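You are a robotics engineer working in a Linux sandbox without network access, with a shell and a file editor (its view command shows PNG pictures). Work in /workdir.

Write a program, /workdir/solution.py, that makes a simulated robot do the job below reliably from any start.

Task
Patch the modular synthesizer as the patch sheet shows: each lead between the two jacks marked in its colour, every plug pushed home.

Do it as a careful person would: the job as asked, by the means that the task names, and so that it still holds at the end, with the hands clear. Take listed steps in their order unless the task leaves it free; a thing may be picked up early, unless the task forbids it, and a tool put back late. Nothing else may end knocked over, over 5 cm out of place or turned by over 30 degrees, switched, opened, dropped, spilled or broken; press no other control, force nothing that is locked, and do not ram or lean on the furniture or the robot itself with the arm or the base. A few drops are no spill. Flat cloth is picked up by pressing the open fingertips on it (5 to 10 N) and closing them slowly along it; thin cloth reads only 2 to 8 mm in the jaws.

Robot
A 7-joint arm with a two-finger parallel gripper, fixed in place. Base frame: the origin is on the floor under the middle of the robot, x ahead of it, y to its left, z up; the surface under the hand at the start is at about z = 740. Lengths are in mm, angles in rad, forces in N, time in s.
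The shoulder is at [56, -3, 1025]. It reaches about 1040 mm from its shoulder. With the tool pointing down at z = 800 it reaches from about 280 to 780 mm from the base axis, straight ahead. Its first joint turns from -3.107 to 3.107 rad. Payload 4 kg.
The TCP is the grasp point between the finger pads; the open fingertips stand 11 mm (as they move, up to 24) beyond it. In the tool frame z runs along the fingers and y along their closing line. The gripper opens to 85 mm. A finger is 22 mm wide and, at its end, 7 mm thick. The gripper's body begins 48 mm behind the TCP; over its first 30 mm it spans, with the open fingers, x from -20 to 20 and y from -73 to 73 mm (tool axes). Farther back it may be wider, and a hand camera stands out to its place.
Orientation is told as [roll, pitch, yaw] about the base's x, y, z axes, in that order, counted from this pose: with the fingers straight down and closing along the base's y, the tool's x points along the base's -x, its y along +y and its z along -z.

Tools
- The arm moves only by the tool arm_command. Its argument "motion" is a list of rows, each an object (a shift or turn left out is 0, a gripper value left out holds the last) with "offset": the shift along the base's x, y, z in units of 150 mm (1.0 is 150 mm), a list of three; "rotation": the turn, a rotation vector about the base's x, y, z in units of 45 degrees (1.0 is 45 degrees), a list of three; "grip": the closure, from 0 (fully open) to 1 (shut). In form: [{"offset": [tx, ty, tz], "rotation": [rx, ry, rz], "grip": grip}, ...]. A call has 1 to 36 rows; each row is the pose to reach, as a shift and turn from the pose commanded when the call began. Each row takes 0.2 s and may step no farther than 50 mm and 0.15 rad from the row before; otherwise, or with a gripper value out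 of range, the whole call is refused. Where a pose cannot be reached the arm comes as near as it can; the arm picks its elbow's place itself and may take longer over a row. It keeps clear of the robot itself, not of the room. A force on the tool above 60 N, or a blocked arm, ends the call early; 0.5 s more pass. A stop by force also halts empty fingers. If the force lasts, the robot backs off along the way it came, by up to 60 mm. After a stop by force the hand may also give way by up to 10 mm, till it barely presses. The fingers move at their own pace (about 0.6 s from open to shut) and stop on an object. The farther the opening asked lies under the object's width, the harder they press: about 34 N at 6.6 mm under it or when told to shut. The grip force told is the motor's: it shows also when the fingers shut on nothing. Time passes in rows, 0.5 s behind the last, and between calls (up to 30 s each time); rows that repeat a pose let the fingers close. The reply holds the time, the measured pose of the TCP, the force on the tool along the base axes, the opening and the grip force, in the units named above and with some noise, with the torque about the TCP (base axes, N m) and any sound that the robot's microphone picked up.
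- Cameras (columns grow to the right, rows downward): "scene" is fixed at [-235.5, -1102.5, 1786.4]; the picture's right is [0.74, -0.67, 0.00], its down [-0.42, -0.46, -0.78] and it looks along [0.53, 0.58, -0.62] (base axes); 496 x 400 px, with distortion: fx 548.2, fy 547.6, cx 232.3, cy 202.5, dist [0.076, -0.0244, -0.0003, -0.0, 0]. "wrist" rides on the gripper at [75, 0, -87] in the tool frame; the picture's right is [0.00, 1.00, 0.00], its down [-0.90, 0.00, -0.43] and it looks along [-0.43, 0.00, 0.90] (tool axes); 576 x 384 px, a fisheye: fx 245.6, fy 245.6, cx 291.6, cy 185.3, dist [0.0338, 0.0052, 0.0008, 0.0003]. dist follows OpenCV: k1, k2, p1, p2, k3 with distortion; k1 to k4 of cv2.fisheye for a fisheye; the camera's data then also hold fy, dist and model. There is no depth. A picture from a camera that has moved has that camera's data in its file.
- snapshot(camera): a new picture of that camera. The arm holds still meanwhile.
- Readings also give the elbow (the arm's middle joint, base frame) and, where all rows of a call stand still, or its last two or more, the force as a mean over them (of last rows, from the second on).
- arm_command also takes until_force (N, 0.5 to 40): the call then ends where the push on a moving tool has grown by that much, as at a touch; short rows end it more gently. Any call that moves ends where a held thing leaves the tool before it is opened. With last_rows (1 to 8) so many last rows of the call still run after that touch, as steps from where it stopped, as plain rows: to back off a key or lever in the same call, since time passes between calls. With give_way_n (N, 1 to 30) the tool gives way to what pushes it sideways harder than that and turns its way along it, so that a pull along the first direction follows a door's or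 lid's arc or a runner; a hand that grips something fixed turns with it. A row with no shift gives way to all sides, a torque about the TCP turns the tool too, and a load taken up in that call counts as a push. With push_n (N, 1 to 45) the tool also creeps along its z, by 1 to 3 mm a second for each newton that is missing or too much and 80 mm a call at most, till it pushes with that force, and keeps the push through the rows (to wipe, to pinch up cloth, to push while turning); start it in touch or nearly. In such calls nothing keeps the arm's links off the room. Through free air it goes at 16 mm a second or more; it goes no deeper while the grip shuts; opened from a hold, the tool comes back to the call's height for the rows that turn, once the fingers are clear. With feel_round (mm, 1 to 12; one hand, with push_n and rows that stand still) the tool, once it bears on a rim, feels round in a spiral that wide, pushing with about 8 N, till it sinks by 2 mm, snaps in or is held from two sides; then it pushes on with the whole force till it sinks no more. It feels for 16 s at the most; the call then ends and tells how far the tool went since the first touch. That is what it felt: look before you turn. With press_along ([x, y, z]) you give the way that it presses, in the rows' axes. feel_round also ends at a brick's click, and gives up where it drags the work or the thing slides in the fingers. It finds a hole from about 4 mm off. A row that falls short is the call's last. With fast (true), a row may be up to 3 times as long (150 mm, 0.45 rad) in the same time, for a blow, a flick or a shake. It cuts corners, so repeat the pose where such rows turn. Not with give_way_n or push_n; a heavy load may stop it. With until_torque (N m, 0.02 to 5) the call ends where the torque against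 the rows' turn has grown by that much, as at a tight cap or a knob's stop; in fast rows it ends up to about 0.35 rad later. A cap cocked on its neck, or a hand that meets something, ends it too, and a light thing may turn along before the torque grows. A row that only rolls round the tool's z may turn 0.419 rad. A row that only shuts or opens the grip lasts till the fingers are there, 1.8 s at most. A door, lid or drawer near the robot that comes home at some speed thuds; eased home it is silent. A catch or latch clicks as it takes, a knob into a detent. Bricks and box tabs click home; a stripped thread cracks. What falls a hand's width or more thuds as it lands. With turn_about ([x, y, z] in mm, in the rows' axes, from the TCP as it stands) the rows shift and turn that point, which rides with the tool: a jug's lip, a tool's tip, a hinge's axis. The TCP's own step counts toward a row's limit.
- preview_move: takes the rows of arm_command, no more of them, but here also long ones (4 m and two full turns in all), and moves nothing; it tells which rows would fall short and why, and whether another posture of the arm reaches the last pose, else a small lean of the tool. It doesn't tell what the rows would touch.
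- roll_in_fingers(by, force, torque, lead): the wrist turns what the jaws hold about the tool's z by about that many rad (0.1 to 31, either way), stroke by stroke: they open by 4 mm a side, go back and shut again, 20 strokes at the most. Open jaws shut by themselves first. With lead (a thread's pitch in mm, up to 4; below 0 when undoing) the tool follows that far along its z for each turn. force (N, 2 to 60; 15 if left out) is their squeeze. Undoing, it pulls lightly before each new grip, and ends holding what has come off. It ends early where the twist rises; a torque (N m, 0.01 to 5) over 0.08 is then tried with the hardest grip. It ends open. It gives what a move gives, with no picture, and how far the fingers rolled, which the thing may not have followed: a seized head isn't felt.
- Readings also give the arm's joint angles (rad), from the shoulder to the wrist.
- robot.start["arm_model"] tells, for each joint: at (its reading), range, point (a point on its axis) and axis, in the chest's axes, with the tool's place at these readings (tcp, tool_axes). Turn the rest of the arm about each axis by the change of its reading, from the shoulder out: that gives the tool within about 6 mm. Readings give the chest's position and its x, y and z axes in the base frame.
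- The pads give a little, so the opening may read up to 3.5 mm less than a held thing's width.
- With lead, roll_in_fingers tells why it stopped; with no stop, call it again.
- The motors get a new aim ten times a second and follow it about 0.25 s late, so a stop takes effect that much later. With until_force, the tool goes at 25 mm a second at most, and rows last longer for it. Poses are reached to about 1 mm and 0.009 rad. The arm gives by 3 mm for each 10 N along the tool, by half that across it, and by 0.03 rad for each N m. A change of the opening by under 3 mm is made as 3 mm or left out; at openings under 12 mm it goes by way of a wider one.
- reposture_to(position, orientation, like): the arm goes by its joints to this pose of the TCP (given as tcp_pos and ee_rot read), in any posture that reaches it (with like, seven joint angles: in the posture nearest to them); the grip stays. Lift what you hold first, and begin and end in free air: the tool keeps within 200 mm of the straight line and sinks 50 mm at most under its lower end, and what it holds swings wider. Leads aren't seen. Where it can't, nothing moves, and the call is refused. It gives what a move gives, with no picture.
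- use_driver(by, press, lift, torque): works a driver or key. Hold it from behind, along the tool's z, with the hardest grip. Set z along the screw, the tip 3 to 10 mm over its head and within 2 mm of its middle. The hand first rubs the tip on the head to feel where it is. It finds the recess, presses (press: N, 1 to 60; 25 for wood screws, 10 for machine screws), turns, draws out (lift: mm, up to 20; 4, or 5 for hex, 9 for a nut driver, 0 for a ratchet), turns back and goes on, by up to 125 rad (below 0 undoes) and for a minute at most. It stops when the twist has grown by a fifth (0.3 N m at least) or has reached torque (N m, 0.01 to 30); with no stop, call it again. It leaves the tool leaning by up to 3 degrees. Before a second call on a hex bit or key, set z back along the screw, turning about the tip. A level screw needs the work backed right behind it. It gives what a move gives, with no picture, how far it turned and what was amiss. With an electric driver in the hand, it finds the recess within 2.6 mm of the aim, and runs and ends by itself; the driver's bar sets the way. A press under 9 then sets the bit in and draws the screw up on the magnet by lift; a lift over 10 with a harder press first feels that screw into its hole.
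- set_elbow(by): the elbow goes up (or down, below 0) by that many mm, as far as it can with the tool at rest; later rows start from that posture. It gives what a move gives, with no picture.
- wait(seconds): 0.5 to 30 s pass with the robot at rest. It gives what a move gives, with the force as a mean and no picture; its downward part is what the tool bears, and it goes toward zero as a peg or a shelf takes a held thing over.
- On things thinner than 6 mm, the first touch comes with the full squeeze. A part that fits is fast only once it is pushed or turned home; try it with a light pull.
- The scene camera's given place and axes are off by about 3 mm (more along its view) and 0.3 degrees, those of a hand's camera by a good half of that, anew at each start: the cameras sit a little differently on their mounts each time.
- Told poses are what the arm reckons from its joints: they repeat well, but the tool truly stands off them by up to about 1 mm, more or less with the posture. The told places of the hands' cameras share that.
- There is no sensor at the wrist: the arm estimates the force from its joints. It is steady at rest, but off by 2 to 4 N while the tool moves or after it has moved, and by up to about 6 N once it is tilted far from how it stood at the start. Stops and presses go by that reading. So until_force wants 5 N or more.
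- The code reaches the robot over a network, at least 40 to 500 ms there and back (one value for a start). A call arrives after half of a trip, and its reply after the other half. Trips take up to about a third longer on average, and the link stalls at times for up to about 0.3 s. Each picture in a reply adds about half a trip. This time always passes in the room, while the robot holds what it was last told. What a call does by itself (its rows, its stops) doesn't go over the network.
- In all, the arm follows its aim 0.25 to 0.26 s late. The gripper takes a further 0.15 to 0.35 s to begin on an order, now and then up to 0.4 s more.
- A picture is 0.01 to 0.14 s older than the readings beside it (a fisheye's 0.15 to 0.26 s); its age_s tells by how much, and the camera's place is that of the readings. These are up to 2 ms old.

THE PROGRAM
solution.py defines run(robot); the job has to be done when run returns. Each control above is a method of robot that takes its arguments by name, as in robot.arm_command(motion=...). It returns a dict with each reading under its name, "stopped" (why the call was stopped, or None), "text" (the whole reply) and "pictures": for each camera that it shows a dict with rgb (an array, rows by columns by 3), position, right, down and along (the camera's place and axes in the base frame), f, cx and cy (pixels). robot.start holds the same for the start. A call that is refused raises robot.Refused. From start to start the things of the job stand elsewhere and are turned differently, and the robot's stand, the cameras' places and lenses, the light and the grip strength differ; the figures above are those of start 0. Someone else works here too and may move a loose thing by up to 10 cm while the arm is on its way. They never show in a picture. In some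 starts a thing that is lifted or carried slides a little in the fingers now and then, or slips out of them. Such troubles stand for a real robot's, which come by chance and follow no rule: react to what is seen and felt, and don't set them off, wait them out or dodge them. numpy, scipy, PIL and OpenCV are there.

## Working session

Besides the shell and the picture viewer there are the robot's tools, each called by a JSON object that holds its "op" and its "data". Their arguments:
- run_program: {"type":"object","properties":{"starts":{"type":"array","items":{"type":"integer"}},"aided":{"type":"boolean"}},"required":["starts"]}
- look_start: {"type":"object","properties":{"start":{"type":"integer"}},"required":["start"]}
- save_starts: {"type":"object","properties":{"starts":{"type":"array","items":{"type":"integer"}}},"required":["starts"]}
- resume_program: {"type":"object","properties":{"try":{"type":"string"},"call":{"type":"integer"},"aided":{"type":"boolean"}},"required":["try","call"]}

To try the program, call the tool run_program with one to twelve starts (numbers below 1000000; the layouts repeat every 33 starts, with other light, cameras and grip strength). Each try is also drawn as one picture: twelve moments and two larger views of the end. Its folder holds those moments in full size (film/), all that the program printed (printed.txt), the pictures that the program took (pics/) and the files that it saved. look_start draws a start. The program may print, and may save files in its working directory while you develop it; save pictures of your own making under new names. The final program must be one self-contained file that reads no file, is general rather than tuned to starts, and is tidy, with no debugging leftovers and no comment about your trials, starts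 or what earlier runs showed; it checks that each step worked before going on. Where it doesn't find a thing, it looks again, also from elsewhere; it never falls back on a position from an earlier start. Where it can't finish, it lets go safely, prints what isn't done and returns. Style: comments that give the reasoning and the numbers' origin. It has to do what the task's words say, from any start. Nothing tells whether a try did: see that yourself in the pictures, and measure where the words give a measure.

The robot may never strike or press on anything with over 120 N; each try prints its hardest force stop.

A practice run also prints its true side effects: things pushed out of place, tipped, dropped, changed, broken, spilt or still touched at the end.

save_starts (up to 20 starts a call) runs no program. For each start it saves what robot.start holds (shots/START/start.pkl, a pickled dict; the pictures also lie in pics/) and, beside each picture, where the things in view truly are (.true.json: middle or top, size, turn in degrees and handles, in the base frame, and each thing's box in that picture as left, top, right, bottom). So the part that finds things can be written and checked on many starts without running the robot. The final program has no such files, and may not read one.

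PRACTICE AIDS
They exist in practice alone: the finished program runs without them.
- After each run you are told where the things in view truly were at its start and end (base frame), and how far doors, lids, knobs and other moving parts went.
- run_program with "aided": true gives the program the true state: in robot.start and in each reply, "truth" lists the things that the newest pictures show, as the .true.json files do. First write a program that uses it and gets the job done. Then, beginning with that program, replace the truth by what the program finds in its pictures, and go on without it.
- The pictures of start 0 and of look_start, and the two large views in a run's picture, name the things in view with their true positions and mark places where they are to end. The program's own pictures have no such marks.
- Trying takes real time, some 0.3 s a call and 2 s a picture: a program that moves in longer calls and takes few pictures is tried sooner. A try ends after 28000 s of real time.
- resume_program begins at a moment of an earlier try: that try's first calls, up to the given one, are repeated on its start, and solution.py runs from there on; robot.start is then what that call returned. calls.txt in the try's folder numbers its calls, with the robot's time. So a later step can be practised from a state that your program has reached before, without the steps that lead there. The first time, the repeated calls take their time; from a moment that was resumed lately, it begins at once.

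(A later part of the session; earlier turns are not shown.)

```bash
cd /workdir && sed -n 1,290p src/g_job.py
```

```text
# ---- The job ----------------------------------------------------------------------
TABLE_FRONT = 265.0     # the table reaches at least this far out from the panel
CARRY_Z = 905.0         # fingertips and plug pass 20 mm above the case
GRIP_AT = -3.0          # behind the barrel's middle: the pads then stop 6 mm short of the panel
TIP_AT = BARREL / 2 + PIN
TWIST, NOD = rad(6), rad(2)
# Where to look for a lost plug, as (u, d) on its own side: boards, then the table before the panel.
SEARCH = ((280, -20), (110, 90), (400, 0), (280, 120), (-110, 90), (300, -130), (-280, -20), (-400, 0))


class Grip:
    """How to take hold of something that lies at `spot` on the surface at `level`."""

    def __init__(self, spot, level, opening, tilt, roll):
        self.spot, self.level, self.opening, self.tilt, self.roll = spot, level, opening, tilt, roll
        # Tilt and roll each lower one edge of the fingertips, which then rests on the surface.
        lift = 11 * np.sin(abs(tilt)) + (opening / 2 + 7) * np.sin(abs(roll))
        under = Pose([*spot.middle[:2], level + PLUG_R], spot.heading, tilt, roll)
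        self.pose = under.raised(lift - PLUG_R)

    def at(self, spot):
        return Grip(spot, self.level, self.opening, self.tilt, self.roll)


class Socket:
    """A held plug at a hole; `middle` is the barrel's middle in the tool frame."""

    def __init__(self, hole, heading, middle, tilt=0.0, roll=0.0):
        self.hole, self.heading, self.middle, self.tilt, self.roll = hole, heading, middle, tilt, roll
        self.inward = unit(heading)
        self.tip = middle + TIP_AT * np.array([np.cos(tilt), 0, np.sin(tilt)])

    def leaning(self, tilt, roll):
        return Socket(self.hole, self.heading, self.middle, tilt, roll)

    def pose(self, depth, twist=0.0, nod=0.0):
        """The hand's pose with the pin's tip so deep in the hole."""
        return Pose.placing(self.tip, self.hole + depth * self.inward, self.heading, self.tilt + nod, self.roll + twist)

    def depth(self, pose):
        return (pose.point(self.tip) - self.hole) @ self.inward


class Job:
    def __init__(self, robot):
        self.robot, self.arm, self.bench = robot, Arm(robot), Bench()
        self.patch = {}         # jack: colour, as the sheet has it
        self.lying = {}         # colour: where its loose plugs were last seen
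        self.errors = []        # where holes truly were, from where the camera put them
        self.phantoms = []      # places where a closer look showed no plug
        self.taken = None       # the grip by which the held plug was taken up

    # -- Looking around --
    def find_case(self):
        """From the scene camera and the hand camera; failing that, from all round."""
        bench, arm = self.bench, self.arm
        pictures = self.robot.start["pictures"]
        scene, hand = View(pictures["scene"]), View(pictures["wrist"])
        found = bench.find_case(scene) or bench.find_case(hand)
        for bearing in rad([0, -50, 50, -25, 25]):
            if found:
                return
            arm.unwind(Pose(arm.shoulder + 400 * unit(bearing) + 45 * UP, bearing, rad(30)))
            found = bench.find_case(arm.look()) or bench.find_case(arm.look("scene"))
        if not found:
            raise Trouble("the synthesizer was not found")

    def read_sheet(self):
        """Look beside and behind the case, from above the sheet's top, until its dots read."""
        arm, case = self.arm, self.bench.case
        for u, back in ((400, 290), (400, 370), (500, 320), (300, 320), (-400, 300), (0, 400)):
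            target = case.point(u, -260, 1065)
            poses = (Pose(target - back * unit(heading), heading, rad(50))
                     for heading in case.heading + rad([0, -12, 12, -25, 25, -40, 40]))
            pose = next((pose for pose in poses if arm.reaches(pose) and arm.elbow_out(pose)), None)
            if pose is None:
                continue
            arm.unwind(pose)
            arm.move(hold=1)
            view = arm.look()
            _, sheet = sweep(view, SHEET, case.point(u, 0, 0), case.heading + rad(np.arange(-36, 37, 3)),
                             np.arange(-100, 420, 6), SHEET_LEAN)
            score, sheet = align(view, SHEET, sheet, 210, 745, 1040)
            log(f"sheet {score:.2f} {case.local([*sheet.xy, 740]).round()}")
            self.patch = read_patch(view, sheet) if score > 0.65 else None
            if self.patch:
                self.bench.sheet = sheet
                return
        raise Trouble("the patch sheet could not be read")

    def look_down(self, point):
        """A map of the table round a point, taken from above it with the fingers out of the way."""
        arm, case = self.arm, self.bench.case
        above = np.append(point[:2], 1035) - 30 * case.inward
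        arm.move(self.aloft(), Pose.placing(CAMERA_AT, above, case.heading, rad(10)), opening=85, hold=1)
        return Ground(arm.look(), np.append(point[:2], 0) - 50 * case.inward, 210, self.bench.solids())

    def aloft(self):
        return self.arm.aim.at_height(max(CARRY_Z, self.arm.aim.tips[2]))

    def face_panel(self, u, **options):
        """Look down along the panel at `u`, and renew the case's place."""
        arm, bench = self.arm, self.bench
        for tilt, out, z in ((10, 125, CARRY_Z), (25, 150, CARRY_Z), (25, 150, 1000)):
            arm.move(self.aloft(), Pose(bench.case.point(u, out, z), bench.case.heading, rad(tilt)), hold=1, **options)
            view, was = arm.look(), bench.case.xy
            if not (bench.track_case(view) or bench.find_case(view)):
                bench.find_case(arm.look("scene"))
            elif np.linalg.norm(bench.case.xy - was) < 25:      # else it was moved: look from the right place
                return view
        raise Trouble("the panel is not where it was")

    def survey(self):
        for u in (-290, 320):
            ground = self.look_down(self.bench.case.point(u, -50, 0))
            for colour in TINTS:
                plugs = ground.plugs(colour)
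                if plugs:
                    self.lying[colour] = np.mean([plug.middle for plug in plugs[:2]], 0)

    def find_plugs(self, colour):
        """The loose plugs of this colour, the inner one first, and the map that shows them."""
        case = self.bench.case
        loose = 2 - list(self.bench.plugged.values()).count(colour)

        def look(place):
            ground = self.look_down(place)
            plugs = [plug for plug in ground.plugs(colour) if all(plug.distance(p) > 12 for p in self.phantoms)]
            return plugs[:loose], ground

        last = self.lying.get(colour, case.point(400, -50, 0))
        side = np.sign(case.local(last)[0])
        for place in [last] + [case.point(side * u, d, 0) for u, d in SEARCH]:
            plugs, ground = look(place)
            if plugs and plugs[0].distance(place) > 110:        # a slanting view: look again from above
                plugs, ground = look(plugs[0].middle)
            if plugs:
                plugs.sort(key=lambda plug: abs(case.local(plug.middle)[0]))
                self.lying[colour] = np.mean([plug.middle for plug in plugs], 0)
                log(f"found {colour} " + " ".join(f"{case.local(p.middle)[:2].round()} {np.degrees(wrap(p.heading - case.heading)):.0f}" for p in plugs))
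                return plugs, ground
        self.phantoms.clear()
        raise Trouble(f"no loose {colour} plug was found")

    def gap(self, view, jack):
        """How much bare pin shows at a jack, or None where its plug is not in it."""
        outs = np.arange(30, -8, -0.25)
        ridge = self.bench.case.point(jack * PITCH + np.array([-2, 0, 2]), outs[:, None], jack_z(jack) + 5)
        end = barrel_end(view, self.patch[jack], ridge, outs < 14)
        barrel = tint(sample(view.rgb, view.pixel(ridge[outs > 14])))
        log(f"gap {jack} {None if end is None else outs[end]} {np.median(off_colour(barrel, self.patch[jack])):.2f}")
        return outs[end] - 1 if end is not None and np.median(off_colour(barrel, self.patch[jack])) < 0.18 else None

    def slip(self, view, colour, middle, tilt):
        """How far the held plug's shoulder shows ahead of where it should be."""
        axis, up = np.array([np.cos(tilt), 0, np.sin(tilt)]), np.array([np.sin(tilt), 0, -np.cos(tilt)])
        along = np.arange(2, 26, 0.25)
        # The camera looks back at the plug, so the shoulder's lower rim, beside the pin,
        # bounds it. That rim lies in shade, and its colour fades 1.3 mm early.
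        rim = middle - 4.4 * up + along[:, None, None] * axis + np.outer([-3.3, 3.3], [0, 1, 0])
        end = barrel_end(view, colour, view.tcp + rim @ view.tool_axes.T)
        return np.inf if end is None else along[end] + 1.3 - BARREL / 2

    # -- Planning --
    def order(self):
        """The jacks in the order of work, lead by lead.

        Beside one upper plug the fingers can lean away to reach a lower jack; between
        two they cannot. Leads nearer the case go first, so that none is drawn over another."""
        place = {colour: self.bench.case.local(point)[0] for colour, point in self.lying.items()}
        place = {colour: place.get(colour, 500.0) for colour in TINTS}
        # Of a lead's two jacks, the one nearer its board comes first: the free end is dragged less.
        jacks = {colour: sorted((k for k in self.patch if self.patch[k] == colour),
                                key=lambda k: -k * place[colour]) for colour in TINTS}

        def cost(colours):
            turn = {k: i for i, k in enumerate(k for colour in colours for k in jacks[colour])}
            hemmed = [sum(turn.get(k + step, 99) < turn[k] for step in (-1, 1)) for k in turn if k % 2 == 0]
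            crossed = sum(place[a] / place[b] > 1 for a, b in combinations(colours, 2))
            swaps = sum(place[a] * place[b] < 0 for a, b in zip(colours, colours[1:]))
            return 100 * hemmed.count(2) + 1.5 * hemmed.count(1) + crossed + 0.1 * swaps

        return [k for colour in min(permutations(TINTS), key=cost) for k in jacks[colour]]

    def footing(self, spot, ground, colour, length, fussy=True):
        """(level, opening) where a thing lies flat with room for the fingers, else None."""
        on_board = ground.at(ground.board, spot.area(-length, length, -1, 1)).mean()
        level = BOARD_Z if on_board > 0.5 else TABLE_Z
        if fussy and (0.08 < on_board < 0.92 or ground.cluttered(spot.area(-length, length + 10, -4, 4), but=colour)):
            return None
        for opening in (25, 18):
            pads = np.concatenate([spot.area(-13, 13, 9, opening / 2 + 8), spot.area(-13, 13, -opening / 2 - 8, -9)])
            stepped = level == TABLE_Z and ground.at(ground.board, pads).mean() > 0.03
            if not stepped and not ground.cluttered(pads):
                return level, opening
        return None if fussy else (level, 18)

    def fits(self, grip, margin):
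        return self.arm.reaches(grip.pose) and all(
            self.bench.clearance(grip.pose.raised(by), grip.opening) > margin for by in (0, 45, 90))

    def plan_grip(self, plug, ground, colour, fussy=True, margin=7):
        """The wrist leans back by 10 degrees, since it has to clear the panel later. More
        lean, or a roll, lifts the pads off the lying plug, so these are a last resort."""
        spot = Spot(plug.point(GRIP_AT), plug.heading)
        footing = self.footing(spot, ground, colour, 20, fussy)
        if footing is None:
            return None
        leans = ((10, 0),) if fussy else ((10, 0), (15, 0), (10, 5), (10, -5), (20, 0))
        grips = (Grip(spot, *footing, rad(tilt), rad(roll)) for tilt, roll in leans)
        return next((grip for grip in grips if self.fits(grip, margin)), None)

    def plan_drag(self, plug, ground, colour):
        """Where to pinch the plug's cable, where to draw it, and where the plug will then lie; or None."""
        case, options = self.bench.case, []
        anchors = [case.jack(k) for k, plugged in self.bench.plugged.items() if plugged == colour]
        for index, spot in list(enumerate(ground.cable(colour, plug)))[5::3]:
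            footing = self.footing(spot, ground, colour, 8)
            grips = [Grip(spot, footing[0], 18, rad(tilt), 0) for tilt in (5, -8, 18)] if footing else []
            grips = [grip for grip in grips if self.fits(grip, 10)]
            options += [(length + 0.5 * abs(turn) + index, grip, rad(turn), length, 5 * index)
                        for grip in grips for turn in (0, 12, -12, 25, -25, 45, -45, 70, -70, 100, -100)
                        for length in range(30, 220, 15)]
        tried = {}
        for _, grip, turn, length, used in sorted(options, key=lambda option: option[0]):
            way = -unit(grip.spot.heading + turn)
            end = grip.spot.middle + length * way
            if case.local(end)[1] > TABLE_FRONT - 25 or any(
                    np.linalg.norm(end - anchor) > LEAD - used - 30 for anchor in anchors):
                continue
            # The plug trails the pinch like a drawbar.
            bar, trailing = plug.distance(grip.spot.middle), plug.middle
            for gone in np.linspace(0, length, 12):
                to_plug = (trailing - grip.spot.middle - gone * way)[:2]
                heading = np.arctan2(to_plug[1], to_plug[0])
                trailing = grip.spot.middle + gone * way + bar * unit(heading)
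            key = (*(trailing[:2] / 6).round(), round(heading / 0.15))
            if key not in tried:
                tried[key] = self.plan_grip(Spot(trailing, heading), ground, colour, margin=16) is not None
            if tried[key]:
                drawn = grip.at(Spot(end, heading))
                if self.fits(drawn, 10) and self.fits(grip.at(Spot((end + grip.spot.middle) / 2, heading)), 8):
                    return grip, drawn, trailing
        return None

    # -- Handling --
    def hover(self, grip):
        arm, pose = self.arm, grip.pose.raised(40)
        if np.linalg.norm(arm.aim.tips - pose.tips) > 20:
            arm.move(self.aloft(), pose.at_height(CARRY_Z), opening=grip.opening)
        arm.move(pose, step=22, hold=1, opening=grip.opening)

    def touch_down(self, grip):
        """Feel for the surface; returns how far above its expected level it was met."""
        arm = self.arm
        arm.move(grip.pose.raised(25), grip.pose.raised(9), step=12)
        arm.move(grip.pose.raised(TABLE_Z - grip.level - 5), step=3, until_force=7)
        rise = arm.pose.tips[2] - grip.pose.tips[2]
        log(f"touch {rise:.1f} level {grip.level}")
        # Closing brings the fingertips half a millimetre lower.
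        arm.move(grip.pose.raised(rise + 0.5))
        return rise

    def drag(self, grip, drawn):
        arm = self.arm
        log(f"drag {self.bench.case.local(grip.spot.middle).round()} to {self.bench.case.local(drawn.spot.middle).round()}")
        self.hover(grip)
        self.touch_down(grip)
        arm.move(opening=0)
        log(f"pinched {arm.width}")
        if not 1 < arm.width < 4.8:
            raise Trouble(f"the fingers closed to {arm.width:.1f} mm, not on one cable")
        arm.move(grip.pose.raised(6), drawn.pose.raised(6 + BOARD_Z - grip.level), step=14)
        self.let_go()

    def aim_at(self, plug, grip, colour):
        """Hover over the plug, and set the grip by a close look."""
        for _ in range(3):
            self.hover(grip)
            close = Ground(self.arm.look(), plug.middle, 70, self.bench.solids(), grip.level)
            seen = [other for other in close.plugs(colour)
                    if other.distance(plug.middle) < 14 and abs(wrap(other.heading - plug.heading)) < 0.4]
            if not seen:
                self.phantoms.append(plug.middle)
                break
            moved, plug = seen[0].distance(plug.middle), seen[0]
            log(f"hover moved {moved:.1f}")
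            grip = grip.at(Spot(plug.point(GRIP_AT), plug.heading))
            if not self.fits(grip, 3):
                raise Trouble(f"no room for the hand at the {colour} plug")
```

```bash
cd /workdir && sed -n 290,530p src/g_job.py
```

```text
                raise Trouble(f"no room for the hand at the {colour} plug")
            if moved < 7:
                return grip
        raise Trouble(f"the {colour} plug is not where it was seen")

    def pick(self, grip):
        """Take the plug; returns its middle in the tool frame."""
        arm = self.arm
        rise = self.touch_down(grip)
        if rise > 3 and abs(rise - (BOARD_Z - grip.level)) > 2:
            raise Trouble("a finger came down on something")
        arm.move(opening=0)
        if not self.holds_plug():
            raise Trouble(f"the fingers closed to {arm.width:.1f} mm, not on one plug")
        middle = np.append(grip.spot.point(-GRIP_AT)[:2], grip.level + rise + PLUG_R)
        middle = (middle - arm.pose.tcp) @ arm.pose.axes
        log(f"picked w={arm.width} rise {rise:.1f} middle {middle.round(1)} tilt {np.degrees(grip.tilt):.0f} roll {np.degrees(grip.roll):.0f}")
        return middle * [1, 0, 1]

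    def carry(self, grip):
        """Up, then out from beside the case, so that the cable does not wrap round its corner."""
        case, up = self.bench.case, grip.pose.at_height(CARRY_Z)
        self.arm.move(up, up.shifted(-max(0, 50 - case.local(up.tips)[1]) * case.inward), step=30)

    def lean(self, socket, tilts):
        """Set the hand's lean at the jack so that it has room for a twist to either side."""
        def room(lean):
            poses = [socket.leaning(*lean).pose(PIN, twist) for twist in (-TWIST, TWIST)]
            if not all(self.arm.reaches(pose) for pose in poses):
                return -1
            return min(3, *(self.bench.clearance(pose, 15) for pose in poses))

        lean = max(product(tilts, rad([0, 5, -5, 15, -15, 20, -20, 25, -25])), key=room)
        log(f"room {room(lean):.1f} lean {np.degrees(lean).round()}")
        if room(lean) < 1:
            raise Trouble("no room for the fingers at the jack")
        return socket.leaning(*lean)

    def socket(self, jack, middle):
        hole = self.bench.case.jack(jack) + (np.median(self.errors, 0) if self.errors else 0)
        return Socket(hole, self.bench.case.heading, middle)

    def insert(self, jack, grip, middle):
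        """Bring the held plug into its jack and home."""
        arm, colour = self.arm, self.patch[jack]
        self.carry(grip)
        for spiral in (5, 8):
            view = self.face_panel(110 * np.sign(self.bench.case.local(grip.spot.middle)[0]), step=30)
            slip = self.slip(view, colour, middle, grip.tilt)
            log(f"slip {slip:.1f} w={arm.width}")
            if not self.holds_plug() or abs(slip) > 4:
                raise Trouble(f"the {colour} plug has slipped in the fingers")
            socket = self.socket(jack, middle + slip * np.array([np.cos(grip.tilt), 0, np.sin(grip.tilt)]))
            socket = self.lean(socket, [grip.tilt])
            arm.move(socket.pose(-45).at_height(CARRY_Z), socket.pose(-10).at_height(CARRY_Z - 15), step=30)
            if arm.move(socket.pose(-10), socket.pose(-5), step=5, hold=1, until_force=14):
                arm.move(socket.pose(-10).at_height(CARRY_Z), step=20)
                raise Trouble("the hand met something before the jack")
            rest = arm.force
            # The case slides from about 13 N on, so the hole is sought with less.
            arm.move(push_n=9, feel_round=spiral, press_along=socket.inward.tolist())
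            depth = socket.depth(arm.pose)
            log(f"felt {jack} depth {depth:.1f} off {((arm.pose.point(socket.tip) - self.bench.case.jack(jack)) @ self.bench.case.axes.T).round(1)} {arm.heard}")
            if not self.holds_plug():
                raise Trouble(f"the {colour} plug has left the fingers")
            if depth > 5:
                socket.hole = arm.pose.point(socket.tip) - depth * socket.inward
                self.errors.append(socket.hole - self.bench.case.jack(jack))
                return self.seat(jack, socket, rest)
            arm.move(socket.pose(-10), socket.pose(-10).at_height(CARRY_Z), step=12)
        raise Trouble(f"the {colour} plug did not find its jack")

    def regrip(self, jack, gap):
        """Take hold of a plug that stands out of its jack by `gap`, and seat it."""
        arm = self.arm
        self.bench.plugged.pop(jack, None)
        # In the air the pads can reach well past the barrel's axis.
        socket = self.lean(self.socket(jack, np.array([-GRIP_AT, 0, FINGERTIP - 4])), rad([10, 30, 50]))
        pose = socket.pose(PIN - gap)
        above = pose.shifted(-45 * pose.axes[:, 2])
        arm.move(self.aloft(), above.at_height(max(CARRY_Z, above.tips[2])), opening=17)
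        if arm.move(above, pose, step=5, hold=1, until_force=10):
            raise Trouble("the hand met something at the jack")
        rest = arm.force
        arm.move(opening=0)
        if not self.holds_plug():
            raise Trouble(f"the fingers closed to {arm.width:.1f} mm, not on one plug")
        self.seat(jack, socket, rest)

    def seat(self, jack, socket, rest):
        """Twist the plug to and fro under a steady push until it snaps home, and let go of it.

        Friction on the pin can hold more than the case's feet do, and the twist
        takes it away. The arm is the spring (about 6 mm to 10 N), so the case can
        never be pushed farther than the arm is sent."""
        arm, start = self.arm, socket.depth(self.arm.pose)
        self.taken = None       # from here on, the jack holds the plug

        def twist(swings, ahead):
            phases = np.arange(1, 6 * swings + 1) * np.pi / 3
            arm.move(*(socket.pose(start, TWIST * np.sin(phase), NOD * np.sin(phase * 2 / 3) * (swings > 1))
                       .shifted(ahead) for phase in phases), hold=1)
            log(f"seat ahead {(ahead @ self.bench.case.axes.T).round(1)} F {((arm.force - rest) @ self.bench.case.axes.T).round(1)} depth {socket.depth(arm.pose):.1f} {arm.heard}")

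        def toward(push):
            """The shift that brings the push to so many newtons, with no side force."""
            return np.clip(0.5 * (arm.force - rest + push * socket.inward), -3, 3)

        ahead = 7.5 * (socket.inward + 0.25 * UP)       # a level push also bears down, by about this share
        for push in (11, 12, 13, 14, 15):
            if "snap" in arm.heard or socket.depth(arm.pose) > PIN + 4:
                break
            twist(3, ahead)
            ahead += toward(9 if "snap" in arm.heard else push)
        snapped = "snap" in arm.heard
        if snapped:
            twist(1, ahead)     # the catch takes before the shoulder touches
        self.bench.plugged[jack] = self.patch[jack]
        arm.move(socket.pose(socket.depth(arm.pose)))
        arm.move(opening=15)
        arm.move(arm.aim.shifted(-60 * arm.aim.axes[:, 2]), step=20)
        if not snapped:
            raise Trouble(f"the {self.patch[jack]} plug did not snap home")

    def holds_plug(self):
        return 8.5 < self.arm.width < 12.5

    def put_back(self, grip):
        """Lay a held plug down where it came from; it was flat and clear there."""
        arm, case = self.arm, self.bench.case
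        aloft = self.aloft()
        arm.move(aloft, aloft.shifted(-max(0, 70 - case.local(aloft.tips)[1]) * case.inward),
                 grip.pose.at_height(CARRY_Z), grip.pose.raised(25), step=25)
        arm.move(grip.pose.raised(1), step=4, until_force=7)

    def let_go(self):
        self.arm.move(opening=max(18, self.arm.opening))
        self.arm.move(self.aloft(), step=25)

    def recover(self):
        """Empty the hand and lift it; each step is tried even if the one before failed."""
        steps = [self.let_go, self.let_go]
        if self.taken and self.holds_plug():
            steps.insert(0, partial(self.put_back, self.taken))
        self.taken = None
        for step in steps:
            with suppress(Trouble):
                step()

    def tidy_posture(self):
        """Long sweeps wind the arm's first and third joints against each other."""
        arm, case = self.arm, self.bench.case
        if abs(arm.joints[2]) > 1.2 or abs(arm.joints[6] - arm.twist(arm.pose)) > 1.2:
            pose = Pose(case.point(case.local(arm.aim.tips)[0] / 2, 0, 1000), case.heading)
            arm.move(self.aloft(), arm.aim.at_height(1000))
            arm.unwind(pose)

    # -- The whole --
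    def mend(self, jack):
        """Look at a jack and push its plug home if it stands out; true where a plug is home."""
        gap = self.gap(self.face_panel(jack * PITCH), jack)
        if gap is None:
            self.bench.plugged.pop(jack, None)
            return False
        self.bench.plugged[jack] = self.patch[jack]
        if gap > 2.5:
            self.regrip(jack, gap)
        return True

    def fetch(self, colour, stir):
        """A loose plug's grip, drawing the lead into the open first where needed or `stir` asks."""
        for drags in range(5):
            plugs, ground = self.find_plugs(colour)
            for plug in plugs:
                grip = None if stir and not drags else self.plan_grip(plug, ground, colour)
                plan = self.plan_drag(plug, ground, colour) if grip is None and drags < 4 else None
                if plan:
                    self.lying[colour] = plan[2]
                    self.drag(*plan[:2])
                    break
                grip = grip or self.plan_grip(plug, ground, colour, fussy=False)
                if grip:
                    self.lying[colour] = next((other for other in plugs if other is not plug), plug).middle
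                    return self.aim_at(plug, grip, colour)
            else:
                break
        raise Trouble(f"no way to take a {colour} plug")

    def plug_in(self, jack):
        """One plug, from the table into its jack; true when it is home."""
        self.phantoms.clear()
        for failures in range(6):
            try:
                self.tidy_posture()
                if failures and self.mend(jack):    # the failed try may have left the plug in the jack
                    return True
                grip = self.fetch(self.patch[jack], stir=failures in (2, 4))
                middle = self.pick(grip)
                self.taken = grip
                self.insert(jack, grip, middle)
                return True
            except Trouble as trouble:
                print(f"{self.patch[jack]} lead, jack {jack}: {trouble}")
                log(f"TROUBLE {trouble}")
                self.recover()
        return False

    def unfinished(self):
        """The jacks whose plugs do not show home. From straight above, no plug hides another."""
        jacks = []
        for middle in (-5, 0, 5):
            view = self.face_panel(middle * PITCH, opening=85)
            gaps = {k: self.gap(view, k) for k in self.patch if abs(k - middle) <= 2}
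            jacks += [k for k, gap in gaps.items() if gap is None or gap > 2.5]
        return jacks


def run(robot):
    job = Job(robot)
    job.find_case()
    job.read_sheet()
    case = job.bench.case
    job.arm.unwind(Pose(case.point(0, 40, 1040), case.heading))
    job.face_panel(-110)
    job.survey()
    order = job.order()
    log(order)
    for jack in order:
        log(f"==== jack {jack} {job.patch[jack]}")
        if not job.plug_in(jack):
            break
    log("==== check")
    print("missing", job.unfinished())
    job.arm.move(job.arm.aim.at_height(1000))
```

```bash
cd /workdir && cat src/c1_case.py src/c2_sheet.py src/d1_leads.py; cat ev.sh
```

```text
# ---- Finding the synthesizer --------------------------------------------------
class Upright:
    """Frame of an upright or leaning face: u to the right, d out of it, v up along it."""

    def __init__(self, x, y, heading, lean=0.0):
        self.xy, self.heading, self.lean = np.array([x, y]), heading, lean
        self.inward = unit(heading)
        self.right = unit(heading - np.pi / 2)
        slope = np.cos(lean) * UP + np.sin(lean) * self.inward
        self.axes = np.array([self.right, np.cross(self.right, slope), slope])
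        # v counts so that it equals the height z on an upright face.
        self.origin = np.array([x, y, TABLE_Z]) - TABLE_Z * slope

    def point(self, u, d, v):
        return self.origin + np.stack(np.broadcast_arrays(u, d, v), -1) @ self.axes

    def local(self, points):
        return (np.asarray(points) - self.origin) @ self.axes.T

    def jack(self, k):
        return self.point(k * PITCH, 0, jack_z(k))


class Drawing:
    """A flat print as relative brightness, two pixels to the millimetre."""

    def __init__(self, half_width, bottom, top, shade):
        self.left, self.top = -half_width, top
        self.image = np.full((round(2 * (top - bottom)), round(4 * half_width)), shade, np.float32)
        self.u, self.v = np.meshgrid(self.left + (np.arange(self.image.shape[1]) + 0.5) / 2,
                                     top - (np.arange(self.image.shape[0]) + 0.5) / 2)

    def _paint(self, inside, shade):
        cover = np.clip(0.5 + 2 * inside, 0, 1)
        self.image += (cover * (shade - self.image)).astype(np.float32)

    def box(self, u, v, half_width, half_height, shade):
        self._paint(np.minimum(half_width - abs(self.u - u), half_height - abs(self.v - v)), shade)

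    def disc(self, u, v, radius, shade):
        self._paint(radius - np.hypot(self.u - u, self.v - v), shade)

    def index(self, u, v):
        return np.stack([2 * (u - self.left) - 0.5, 2 * (self.top - v) - 0.5], -1)


def draw_panel():
    """The front panel; lettering is drawn as bars of its mean shade."""
    panel = Drawing(CASE_HALF, 745, CASE_TOP + 8, 0.45)
    panel.box(0, 815, 160, CASE_TOP - 815, 0.22)
    for module, title in enumerate((22, 22, 22, 19, 22)):
        u, shade = 64 * (module - 2), 0.82 if module % 2 else 1.0
        panel.box(u, 816.6, 31.7, 64.2, shade)
        panel.box(u, 871.3, title, 2.7 if module < 3 else 3.7, 0.62 * shade)
        for side in (-15, 15):
            panel.disc(u + side, KNOB_Z, 10, 0.2)
    for k in JACKS:
        u, z = k * PITCH, jack_z(k)
        if k in OUTPUT_JACKS:
            panel.box(u, z + 4.1, 10.3, 13.4, 0.24)
        panel.box(u, z + 12.2, 9, 2.2, 0.5 if k in OUTPUT_JACKS else 0.6)
        panel.disc(u, z, 5.4, 0.75)
        panel.disc(u, z, 2.7, 0.2)
    return panel


def sweep(view, drawing, centre, headings, distances, lean=0.0, cell=4.0):
    """Best match of a drawing that stands on the table, as (correlation, frame).

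    For every heading and distance from `centre`, the picture is laid onto that
    plane and the drawing is slid along it."""
    focal, size = view.focal[0], 900
    lens = np.array([[focal, 0, size / 2], [0, focal, size / 2], [0, 0, 1]])
    x, y = np.meshgrid(np.arange(size), np.arange(size))
    where = view.pixel(view.pos + np.dstack([x, y, np.ones_like(x)]) @ (view.axes @ np.linalg.inv(lens)).T)
    clear = view.clear.astype(np.float32)
    detail = blur(view.grey, 0.8) - blur(view.grey * clear, 9) / (blur(clear, 9) + 1e-3)
    pinhole = sample(detail * clear, where)
    small = cv2.resize(np.log(blur(drawing.image, cell)), None, fx=0.5 / cell, fy=0.5 / cell,
                       interpolation=cv2.INTER_AREA)
    small -= blur(small, 5)
    span, best = 700.0, (-1.0, None)
    for heading in headings:
        for distance in distances:
            face = Upright(*(centre + distance * unit(heading))[:2], heading, lean)
            corner = face.point(-span + cell / 2, 0, drawing.top - cell / 2)
            to_picture = lens @ view.axes.T @ np.column_stack(
                [cell * face.axes[0], -cell * face.axes[2], corner - view.pos])
            if face.local(view.pos)[1] < 20:
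                continue
            strip = cv2.warpPerspective(pinhole, to_picture, (int(2 * span / cell), len(small)),
                                        flags=cv2.INTER_LINEAR | cv2.WARP_INVERSE_MAP)
            strip[:, to_picture[2, 0] * np.arange(strip.shape[1]) + to_picture[2, 2] < 20] = 0
            strip[::2] += 0.02      # keeps the correlation of blank stretches near zero
            scores = cv2.matchTemplate(strip, small, cv2.TM_CCOEFF_NORMED)[0]
            at = int(scores.argmax())
            if scores[at] > best[0]:
                middle = face.point(-span + at * cell - drawing.left, 0, TABLE_Z)
                best = (float(scores[at]), Upright(middle[0], middle[1], heading, lean))
    return best


def align(view, drawing, face, half_width, bottom, top, usable=None, blurs=(3.0, 1.5, 0.7)):
    """Refine a face's place from one picture; returns (correlation, frame).

    For the distant scene camera, a free shift in height takes up the error of its mounting."""
    rays = view.ray(view.grid)
    state = np.zeros(4)

    def moved(p):
        return Upright(*(face.xy + p[0] * face.right[:2] + p[1] * face.inward[:2]),
                       face.heading + p[2] / 150, face.lean)

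    def hits(p, rays):
        frame = moved(p)
        eye, along = frame.local(view.pos + p[3] * UP), rays @ frame.axes.T
        reach = -eye[1] / np.minimum(along[..., 1], -1e-3)
        return eye[0] + reach * along[..., 0], eye[2] + reach * along[..., 2]

    score = 0.0
    for sigma in blurs:
        u, v = hits(state, rays)
        inside = (abs(u) < half_width) & (v > bottom) & (v < top) & (view.clear > 0)
        if usable is not None:
            inside &= usable
        if inside.sum() < 600:
            return 0.0, face
        # Blur the drawing as the lens and our own smoothing blur the picture.
        spread = np.hypot(sigma, 0.8)
        steps = [np.median(np.hypot(*np.gradient(c))[inside]) for c in (u, v)]
        model = blur(np.log(blur(drawing.image, 1.6 * steps[0], 1.6 * steps[1])),
                     2 * sigma * steps[0], 2 * sigma * steps[1])
        thin = slice(None, None, max(1, int(inside.sum() * spread / 6000)))
        seen, used = blur(view.grey, sigma)[inside][thin], rays[inside][thin]
        a, b = u[inside][thin] / half_width, (v[inside][thin] - bottom) / (top - bottom)
        light = np.linalg.qr(np.column_stack([a ** i * b ** j for i in range(5) for j in range(2)]))[0]
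        seen = seen - light @ (light.T @ seen)

        def expected(p):
            shade = sample(model, drawing.index(*hits(p, used)), cv2.BORDER_REPLICATE)
            return shade - light @ (light.T @ shade)

        def misfit(p):
            shade = expected(p)
            gain = max(shade @ seen / (shade @ shade + 1e-9), 0.3)
            return np.append(seen - gain * shade, (5.0 if view.fisheye else 0.05) * p[3])

        def slopes(p):
            return np.column_stack([misfit(p + h) - misfit(p - h) for h in 0.25 * np.eye(4)]) / 0.5

        state = least_squares(misfit, state, slopes, loss="soft_l1", f_scale=0.1, max_nfev=12, xtol=1e-3).x
        score = float(np.corrcoef(expected(state), seen)[0, 1])
    return score, moved(state)


PANEL = draw_panel()


# ---- The patch sheet --------------------------------------------------------------
# A 427 x 305 mm card that leans back by 30 degrees and shows the panel at 1.25 : 1.
SHEET_HALF, SHEET_TOP, SHEET_LEAN, SHEET_SCALE = 213.5, 1045.0, rad(30), 1.25


def on_sheet(u, z):
    """Where the sheet draws this point of the panel."""
    return SHEET_SCALE * u, 926.3 + SHEET_SCALE * (z - LOW_Z)


def draw_sheet():
    """The sheet's print without its colours."""
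    sheet = Drawing(SHEET_HALF, TABLE_Z, SHEET_TOP, 0.9)
    sheet.box(-59, 1029, 137, 6.5, 0.62)
    sheet.box(0, 934, 201, 81.5, 0.35)
    for module in range(-2, 3):
        sheet.box(80 * module, 934, 39.5, 79.5, 0.9 if module % 2 else 1.0)
        sheet.box(80 * module, 1001.6, 27, 4, 0.68)
        for side in (-15, 15):
            sheet.disc(*on_sheet(64 * module + side, KNOB_Z), 12, 0.25)
    for k in JACKS:
        u, v = on_sheet(k * PITCH, jack_z(k))
        if k in OUTPUT_JACKS:
            sheet.box(u, v + 5.2, 13.2, 16.5, 0.3)
        sheet.disc(u, v, 8.3, 0.55)
    for line in range(7):
        for u, half_width in ((-176.5, 19), (-128, 23), (-38, 51), (44, 6), (124, 55)):
            sheet.box(u, 840.5 - 14.5 * line, half_width, 4.5, 0.55)
    return sheet


SHEET = draw_sheet()


def read_patch(view, sheet):
    """{jack: colour} from the sheet's dots, or None where they do not all read clearly."""
    def mean_tint(u, z):
        u, v = on_sheet(u, z)
        spot = sheet.point(u + np.array([0, 3.5, -3.5, 0, 0]), 0, v + np.array([0, 0, 0, 3.5, -3.5]))
        return tint(sample(view.rgb, view.pixel(spot))).mean(0) if view.sees(spot).all() else np.full(2, 9.0)

    paper = np.median([mean_tint(64 * module, 790) for module in range(-2, 3)], 0)
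    dots = np.array([mean_tint(k * PITCH, jack_z(k)) for k in JACKS]) - paper + GREY
    ends = list(TINTS) * 2
    misfit = np.column_stack([off_colour(dots, colour) for colour in ends])
    rows, cols = linear_sum_assignment(misfit)
    read_patch.m = misfit[rows, cols]
    if (misfit[rows, cols] > np.minimum(0.25, misfit[rows].min(1) + 0.05)).any():
        return None
    return {JACKS[row]: ends[col] for row, col in zip(rows, cols)}


# ---- Finding plugs and cables -------------------------------------------------
def plug_shape(along, across):
    """Coloured area of a plug, 0 to 1; `along` counts from the barrel's middle to the pin."""
    def step(inside):
        return 0.5 + 0.5 * np.tanh(inside / 1.4)

    barrel = step(PLUG_R - abs(across)) * step(BARREL / 2 - abs(along))
    tail = step(np.interp(along, [-26, -14], [2, 4]) - abs(across)) * step(-along)
    return np.maximum(barrel, tail)


def barrel_end(view, colour, track, where=True):
    """The row of a track of points at which a barrel's colour ends, or None."""
    way = TINTS[colour] - GREY
    share = ((tint(sample(view.rgb, view.pixel(track))) - GREY) @ way).mean(1) / (way @ way)
    fall = -np.gradient(blur(share[None], 3)[0]) * where
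    return fall.argmax() if fall.max() > 0.02 else None


class Spot:
    """A place and a heading: a barrel's middle and the way of its pin, or a point of a cable."""

    def __init__(self, middle, heading):
        self.middle, self.heading = np.array(middle, float), heading

    def point(self, along, across=0.0):
        along, across = np.broadcast_arrays(along, across)
        return (self.middle + along[..., None] * unit(self.heading)
                + across[..., None] * unit(self.heading + np.pi / 2))

    def area(self, back, front, right, left):
        return self.point(*np.meshgrid(np.arange(back, front + 0.5), np.arange(right, left + 0.5)))

    def distance(self, point):
        return np.linalg.norm((self.middle - point)[:2])


class Ground:
    """A hand-camera picture laid flat at the height of the plugs, a pixel to the millimetre."""

    def __init__(self, view, centre, half, solids=(), level=BOARD_Z):
        self.view, self.corner = view, np.asarray(centre)[:2] - half
        x, y = np.meshgrid(*2 * [np.arange(2.0 * half)])
        self.points = np.dstack([x + self.corner[0], y + self.corner[1], np.full_like(x, level + PLUG_R)])
        pixels = view.pixel(self.points)
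        seen = sample(view.clear, pixels)
        for corners in solids:      # leave out what tall things hide
            sight = corners - view.pos
            scale = (level + PLUG_R - view.pos[2]) / np.minimum(sight[:, 2], -15)
            shadow = self.index(view.pos + sight * scale[:, None])
            cv2.fillConvexPoly(seen, cv2.convexHull(shadow.round().astype(np.int32)), 0)
        self.seen = seen > 0
        self.rgb = sample(blur(view.rgb, 0.7), pixels)
        tints = tint(self.rgb)
        greyish = self.seen & (np.linalg.norm(tints - GREY, axis=2) < 0.14)
        if greyish.sum() > 2000:    # the table gives the white balance
            tints -= np.median(tints[greyish], 0) - GREY

        # Unseen parts continue their surroundings. Leads are thin, so a wide
        # median gives the surface under them.
        weight = self.seen.astype(np.float32)
        around = (blur(tints * weight[..., None], 6) + 1e-4 * GREY) / (blur(weight, 6)[..., None] + 1e-4)
        tints = np.where(self.seen[..., None], tints, around).astype(np.float32)
        surface = np.dstack([cv2.medianBlur(np.clip(128.5 + 100 * tints[..., i], 0, 255).astype(np.uint8), 31)
                             for i in (0, 1)]).astype(np.float32) / 100 - 1.28

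        # Each pixel is that surface blended with one other thing: a lead in its full
        # colour, a lead paled by gloss, or plain table or wood.
        excess = tints - surface

        def misfit(target, most):
            way = np.float32(target) - surface
            share = np.clip((excess * way).sum(2) / ((way * way).sum(2) + 1e-6), 0, most)
            return np.linalg.norm(excess - share[..., None] * way, axis=2)

        misfits = {colour: np.minimum(misfit(full, 1.6), misfit(GREY + 0.72 * (full - GREY), 1.2) + 0.02)
                   for colour, full in TINTS.items()}
        least = np.min([*misfits.values(), misfit(GREY, 1.15), misfit(WOOD, 1.15)], 0)
        strength = weight * np.linalg.norm(excess, axis=2)
        self.share = {colour: np.minimum(strength / (np.linalg.norm(np.float32(full) - surface, axis=2) + 0.01), 1)
                      * np.exp(-((misfits[colour] - least) / 0.05) ** 2) for colour, full in TINTS.items()}

        # Boards are convex, so the hull of their wood also covers leads and glare on them.
        woody = (blur(tints, 1) - GREY) @ (WOOD - GREY) > 0.35 * np.sum((WOOD - GREY) ** 2)
        leads = np.max(list(self.share.values()), 0) > 0.55
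        wood = (woody & self.seen & ~leads).astype(np.uint8)
        for step, size in ((cv2.MORPH_OPEN, 7), (cv2.MORPH_CLOSE, 17)):
            wood = cv2.morphologyEx(wood, step, cv2.getStructuringElement(cv2.MORPH_ELLIPSE, (size, size)))
        self.board = np.zeros_like(weight)
        for outline in cv2.findContours(wood, cv2.RETR_EXTERNAL, cv2.CHAIN_APPROX_SIMPLE)[0]:
            if cv2.contourArea(outline) > 1500:
                cv2.fillConvexPoly(self.board, cv2.convexHull(outline), 1)

    def index(self, points):
        return np.asarray(points)[..., :2] - self.corner

    def at(self, layer, points):
        return sample(layer, self.index(points))

    def plugs(self, colour):
        """The lying plugs of this colour, the best match first."""
        share = self.share[colour]
        blobs = blur(share, 3.5) - blur(share, 9)
        rows, cols = np.nonzero((blobs == cv2.dilate(blobs, np.ones((17, 17)))) & (blobs > 0.06))
        fits = [self._fit(share, self.points[rows[i], cols[i]]) for i in np.argsort(-blobs[rows, cols])[:12]]
        found = []
        self.notes = []
        for match, plug in sorted(fits, key=lambda fit: -fit[0]):
            # A cable matches nearly as well. Only a barrel fills both flanks all
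            # along, and ends where its bare pin begins.
            def mean(*bounds):
                return self.at(share, plug.area(*bounds)).mean()

            core = mean(-11, 11, -3, 3)
            flanks = min(mean(start, start + 7, -4.5, -2.5) + mean(start, start + 7, 2.5, 4.5)
                         for start in (-11, -4, 4)) / 2
            ahead = np.median(self.at(share, plug.area(18, 27, -4, 4)).max(0))
            whole = self.at(np.float32(self.seen), plug.area(-24, 22, -4, 4)).min() > 0.5
            self.notes.append((match, flanks / core, ahead / core, core, whole, plug))
            if (match > 0.75 and whole and core > 0.3 and flanks > 0.4 * core and ahead < 0.6 * core
                    and all(plug.distance(other.middle) > 10 for other in found)
                    and len(self.cable(colour, plug)) > 2):
                found.append(plug)
        return found

    def _fit(self, share, near):
        along, across = np.meshgrid(np.arange(-28.0, 25), np.arange(-10.0, 11))
        shape = plug_shape(along, across).astype(np.float32)
        best, plug = -2.0, None
        for heading in rad(np.arange(0, 360, 10)):
            patch = self.at(share, Spot(near, heading).area(-40, 36, -13, 13))
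            _, score, _, (col, row) = cv2.minMaxLoc(cv2.matchTemplate(patch, shape, cv2.TM_CCOEFF_NORMED))
            if score > best:
                best, plug = score, Spot(Spot(near, heading).point(col - 12.0, row - 3.0), heading)
        seen = self.at(share, plug.point(along, across)).ravel()

        def model(p):
            return p[3] * plug_shape(along - p[0] + p[2] * across, across - p[1] - p[2] * along).ravel() + p[4]

        p = least_squares(lambda p: model(p) - seen, [0, 0, 0, seen.max(), 0], max_nfev=8).x
        match = np.sqrt(max(0.0, 1 - np.var(model(p) - seen) / (np.var(seen) + 1e-9)))
        return match, Spot(plug.point(p[0], p[1]), wrap(plug.heading + p[2]))

    def cable(self, colour, plug):
        """The plug's cable as far as it shows, a spot every 5 mm, each heading toward the plug."""
        ridge = self.share[colour]
        path, faint = [Spot(plug.point(-BARREL / 2 - BOOT), plug.heading)], 0
        turns, reach = np.linspace(-0.6, 0.6, 17), np.arange(2.0, 15)
        while len(path) < 50 and faint < 4:     # a crossing cable hides up to three spots
            last = path[-1]
            ahead = self.at(ridge, last.point(-np.outer(np.cos(turns), reach), -np.outer(np.sin(turns), reach)))
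            best = np.argmax(ahead.mean(1) * (1 - 0.3 * turns ** 2))
            heading = last.heading + turns[best]
            path.append(Spot(last.middle - 5 * unit(heading), heading))
            faint = faint + 1 if ahead[best, 2:5].mean() < 0.3 else 0
        return path[:len(path) - faint]

    def cluttered(self, points, but=None):
        """Whether a lead, other than the colour `but`, covers any real part of these points."""
        return any((self.at(share, points) > 0.6).sum() > 8 for colour, share in self.share.items() if colour != but)


#!/bin/bash
# compact event list
grep -v '^   t' $1/log.txt | grep -v '^case' | awk '/^====/{printf "\n%s ",$0; next} {printf "| %s ",$0}' | sed 's/  */ /g; s/\[ /[/g; s/heard: //g; s/hover moved/hm/g; s/level [0-9.]*//g; s/seat ahead \[[^]]*\]/S/g; s/rise [^|]*middle/m/g; s/ tilt 10 roll 0//g; s/| room 3.0 lean \[10. 0.\] //g'; echo
```

```bash
cd /workdir && ./ev.sh runs/016_start35 | cut -c1-2500
```

```text
| sheet 0.89 [400. -150. 740.] | [6, 4, 2, -2, 5, 0, 3, 1, -7, -4, -6, -3, -5, -1] 
==== jack 6 green | found green [216. -50.] 4 [245. -52.] 4 | drag [220. 12. 754.] to [236. 70. 754.] | touch -0.6  | pinched 2.7 | found green [222. 9.] 11 [249. -10.] 10 | hm 0.9 | touch -0.9  | picked w=10.5 m [3.4 -0.4 22. ] | slip -0.2 w=10.5 | felt 6 depth 8.4 off [1. -8.4 -1.1] | S F [0.2 2.6 0. ] depth 13.2 snap | S F [0.1 8.8 1. ] depth 13.3 
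==== jack 4 green | found green [228. 21.] -21 | drag [212. 65. 754.] to [201. 93. 754.] | touch -0.4  | pinched 3.3 | found green [217. 46.] -27 | hm 1.2 | touch -0.7  | picked w=10.5 m [3.6 -0.3 21.9] | slip 0.1 w=10.5 | felt 4 depth 8.3 off [0.5 -8.3 -1. ] | S F [-0.4 3.8 0.9] depth 13.6 snap | S F [-1. 7.7 2.3] depth 13.7 
==== jack 2 blue | found blue [274. -55.] 5 [304. -58.] 4 | hm 2.5 | touch -0.7  | picked w=10.5 m [3.7 0.7 22.1] | slip 0.1 w=10.5 | felt 2 depth 8.6 off [0.9 -8.6 -1. ] | S F [0.7 4.7 -0.4] depth 14.0 snap | S F [0.5 7.6 1.6] depth 14.0 
==== jack -2 blue | found blue [267. -5.] -41 | hm 2.1 | touch -0.7  | picked w=10.8 m [3.1 0.2 22.3] | slip -0.2 w=10.8 | felt -2 depth 8.2 off [0.6 -8.2 -1.1] | S F [-1.5 1.6 -0.6] depth 13.5 snap | S F [-0.1 10. 3.3] depth 13.6 
==== jack 5 purple | found purple [331. -58.] 4 [361. -61.] 4 | hm 0.8 | touch -0.5  | picked w=10.5 m [3.2 0.3 21.7] | slip -0.4 w=10.5 | felt 5 depth 8.2 off [0.7 -8.2 -1.3] | S F [-0.5 6.1 1. ] depth 13.3 snap | S F [0.4 8.1 1.9] depth 13.3 
==== jack 0 purple | found purple [211. 92.] -42 | drag [178. 126. 754.] to [157. 147. 754.] | touch -0.5  | pinched 2.4 | found purple [193. 115.] -44 | hm 1.1 | touch -0.4  | picked w=10.8 m [3.2 -0.3 21.7] | slip 0.3 w=10.8 | felt 0 depth 3.8 off [0.8 -3.8 1. ] | TROUBLE the arm fell short of its aim | gap 0 None 0.35 | found purple [193. 114.] -44 | hm 1.0 | touch -0.5  | picked w=10.8 m [3.3 -0.6 21.7] | slip 0.3 w=10.8 | felt 0 depth 2.8 off [0.4 -2.8 3. ] | TROUBLE the arm fell short of its aim | gap 0 None 0.36 | found purple [194. 114.] -43 | drag [159. 146. 754.] to [134. 163. 754.] | touch -0.4  | pinched 2.1 | found purple [182. 142.] -58 | hm 1.1 | touch -0.6  | picked w=11.1 m [3.8 -0.6 22. ] | slip -0.2 w=11.1 | felt 0 depth 1.7 off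 [1. -1.7 2.7] | slip -0.2 w=11.1 | felt 0 depth 2.5 off [0.7 -2.5 2.4] | TROUBLE the purple plug did not find its jack | gap 0 None 0.36 | found purple [187. 139.] -56 | hm 1.4 | touch -0.5  | picked w=11.1 m [3.8 -0.2 21.7] | slip 0.6 w=11.1 | felt 0 depth 3.5 off [0.9 -3.5 3.3] | slip 0.6 w=10.8 | felt 0 depth 3.1 off [1.1 -3.1 3.4] | TROUBLE the purple plug did not find its jack | gap 0 None 0.36 | found purple [194. 130.] -46 | drag [157. 157. 754.] to [129. 168. 754.] | touch -0.3  | pinched 2.1 | found purple [177. 146.] -51 | hm 1.0 | touch -0.6  | picked w=11.1 m [3.9 0.5 22.1] | slip 0.6 w=11.1 | felt 0 depth 1.6 off [1. -1.6 2.7] | slip 0.6 w=10.8 | felt 0 depth 2.2 off [1. -2.2 3.6] | TROUBLE the purple plug did not find its jack | gap 0 None 0.37 | found purple [179. 148.] -49 | hm 1.5 | touch -0.4  | picked w=10.5 m [2.7 -0.1 21.6] | slip 0.6 w=10.8 | felt 0 depth 9.0 off [0.7 -9. -0.8] | S F [0.7 2.5 0.7] depth 14.4 snap | S F [-0.4 9.7 1.7] depth 14.4 
==== jack 3 orange | found orange [401. 126.] -170 | TROUBLE the orange plug is not where it was seen | gap 3 None 0.50 | found orange [415. -65.] 8 | drag [421. -18. 754.] to [423. 12. 754.] | touch -0.2  | pinched 3.3 | TROUBLE no loose orange plug was found | gap 3 None 0.49 | TROUBLE no loose orange plug was found | gap 3 None 0.49 | found orange [385. -51.] 12 | hm 4.9 | touch 1.7  | picked w=10.5 m [4.4 0.7 22.2] | slip 1.8 w=10.5 | felt 3 depth 9.3 off [0.7 -9.3 1.4] | S F [-0.1 3.4 -2.2] depth 15.0 snap | S F [-0.8 8.1 3. ] depth 15.0 
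==== jack 1 orange | found orange [216. 113.] -52 | drag [179. 141. 754.] to [154. 158. 754.] | touch -0.5  | pinched 2.4 | found orange [190. 132.] -55 | drag [150. 156. 754.] to [123. 169. 754.] | touch -0.5  | pinched 2.4 | found orange [168. 147.] -64 | hm 1.4 | touch -0.6  | picked w=10.5 m [3.7 0.3 21.8] | slip 0.8 w=10.5 | felt 1 depth 2.7 off [0.8 -2.7 1.8] | slip 0.8 w=10.5 | felt 1 depth 2.5 off [1. -2.5 1.7] | TROUBLE the orange plug did not find its jack | gap 1 None 0.43 | found orange [173. 146.] -61 | hm 1.7 | touch -0.6  | picked w=10.5 m [2.8 -0.5 21.8] | slip 0.8 w=10.5 | felt 1 depth 3.5 off [1.5 -3.5 3.1] | TROUBLE the arm fell short of its aim | gap 1 None 0.44 | found orange [177. 147.] -58 | drag [136. 170. 754.] to [108. 182. 754.] | touch -0.3  | pinched 2.1 | found orange [169. 161.] -61 | hm 1.7 | touch -0.5  | picked w=10.5 m [2.9 -0.2 21.9] | slip 0.8 w=10.5 | felt 1 depth 3.5 off [1.2 -3.5 2. ] | slip 0.8 w=10.5 | felt 1 depth 2.7 off [1. -2.7 2.6] | TROUBLE the orange plug did not find its jack | gap 1 None 0.43 | found orange [171. 160.] -59 | hm 1.0 | touch -0.7  | picked w=10.5 m [3.9 -0.3 22.2] | slip 1.3 w=10.5 | felt 1 depth 3.2 off [0.7 -3.2 2.6] | slip 1.3 w=10.5 | felt 1 depth 3.1 off [0.8 -3.1 3.1] | TROUBLE the orange plug did not find its jack | gap 1 None 0.44 | found orange [178. 154.] -58 | drag [137. 177. 754.] to [109. 189. 754.] | touch -0.5  | pinched 2.1 | found orange [178. 170.] -69 | hm 1.5 | touch -0.7  | picked w=10.8 m [3.2 -0.1 21.8] | slip 1.1 w=10.8 | felt 1 depth 2.4 off [0.7 -2.4 2. ] | slip 1.1 w=10.5 | felt 1 depth 2.6 off [0.7 -2.6 2.1] | TROUBLE the orange plug did not find its jack | gap 1 None 0.42 | found orange [180. 167.] -67 | hm 1.1 | touch -0.6  | picked w=10.5 m [4. 0.8 21.9] | slip 1.3 w=10.5 | felt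 1 depth 2.8 off [0.9 -2.8 2.7] | slip 1.3 w=10.5 | felt 1 depth 3.8 off [0.7 -3.8 4.9] | TROUBLE the arm fell short of its aim 
==== check | gap -7 None 0.50 | gap -6 None 0.31 | gap -5 None 0.50 | gap -4 None 0.59 | gap -3 None 0.27 | gap -2 0.0 0.02 | gap -1 None 0.52 | gap 0 0.75 0.02 | gap 1 None 0.44 | gap 2 1.0 0.02 | gap 3 0.25 0.06 | gap 4 1.0 0.02 | gap 5 0.75 0.02 | gap 6 1.0 0.04 
```

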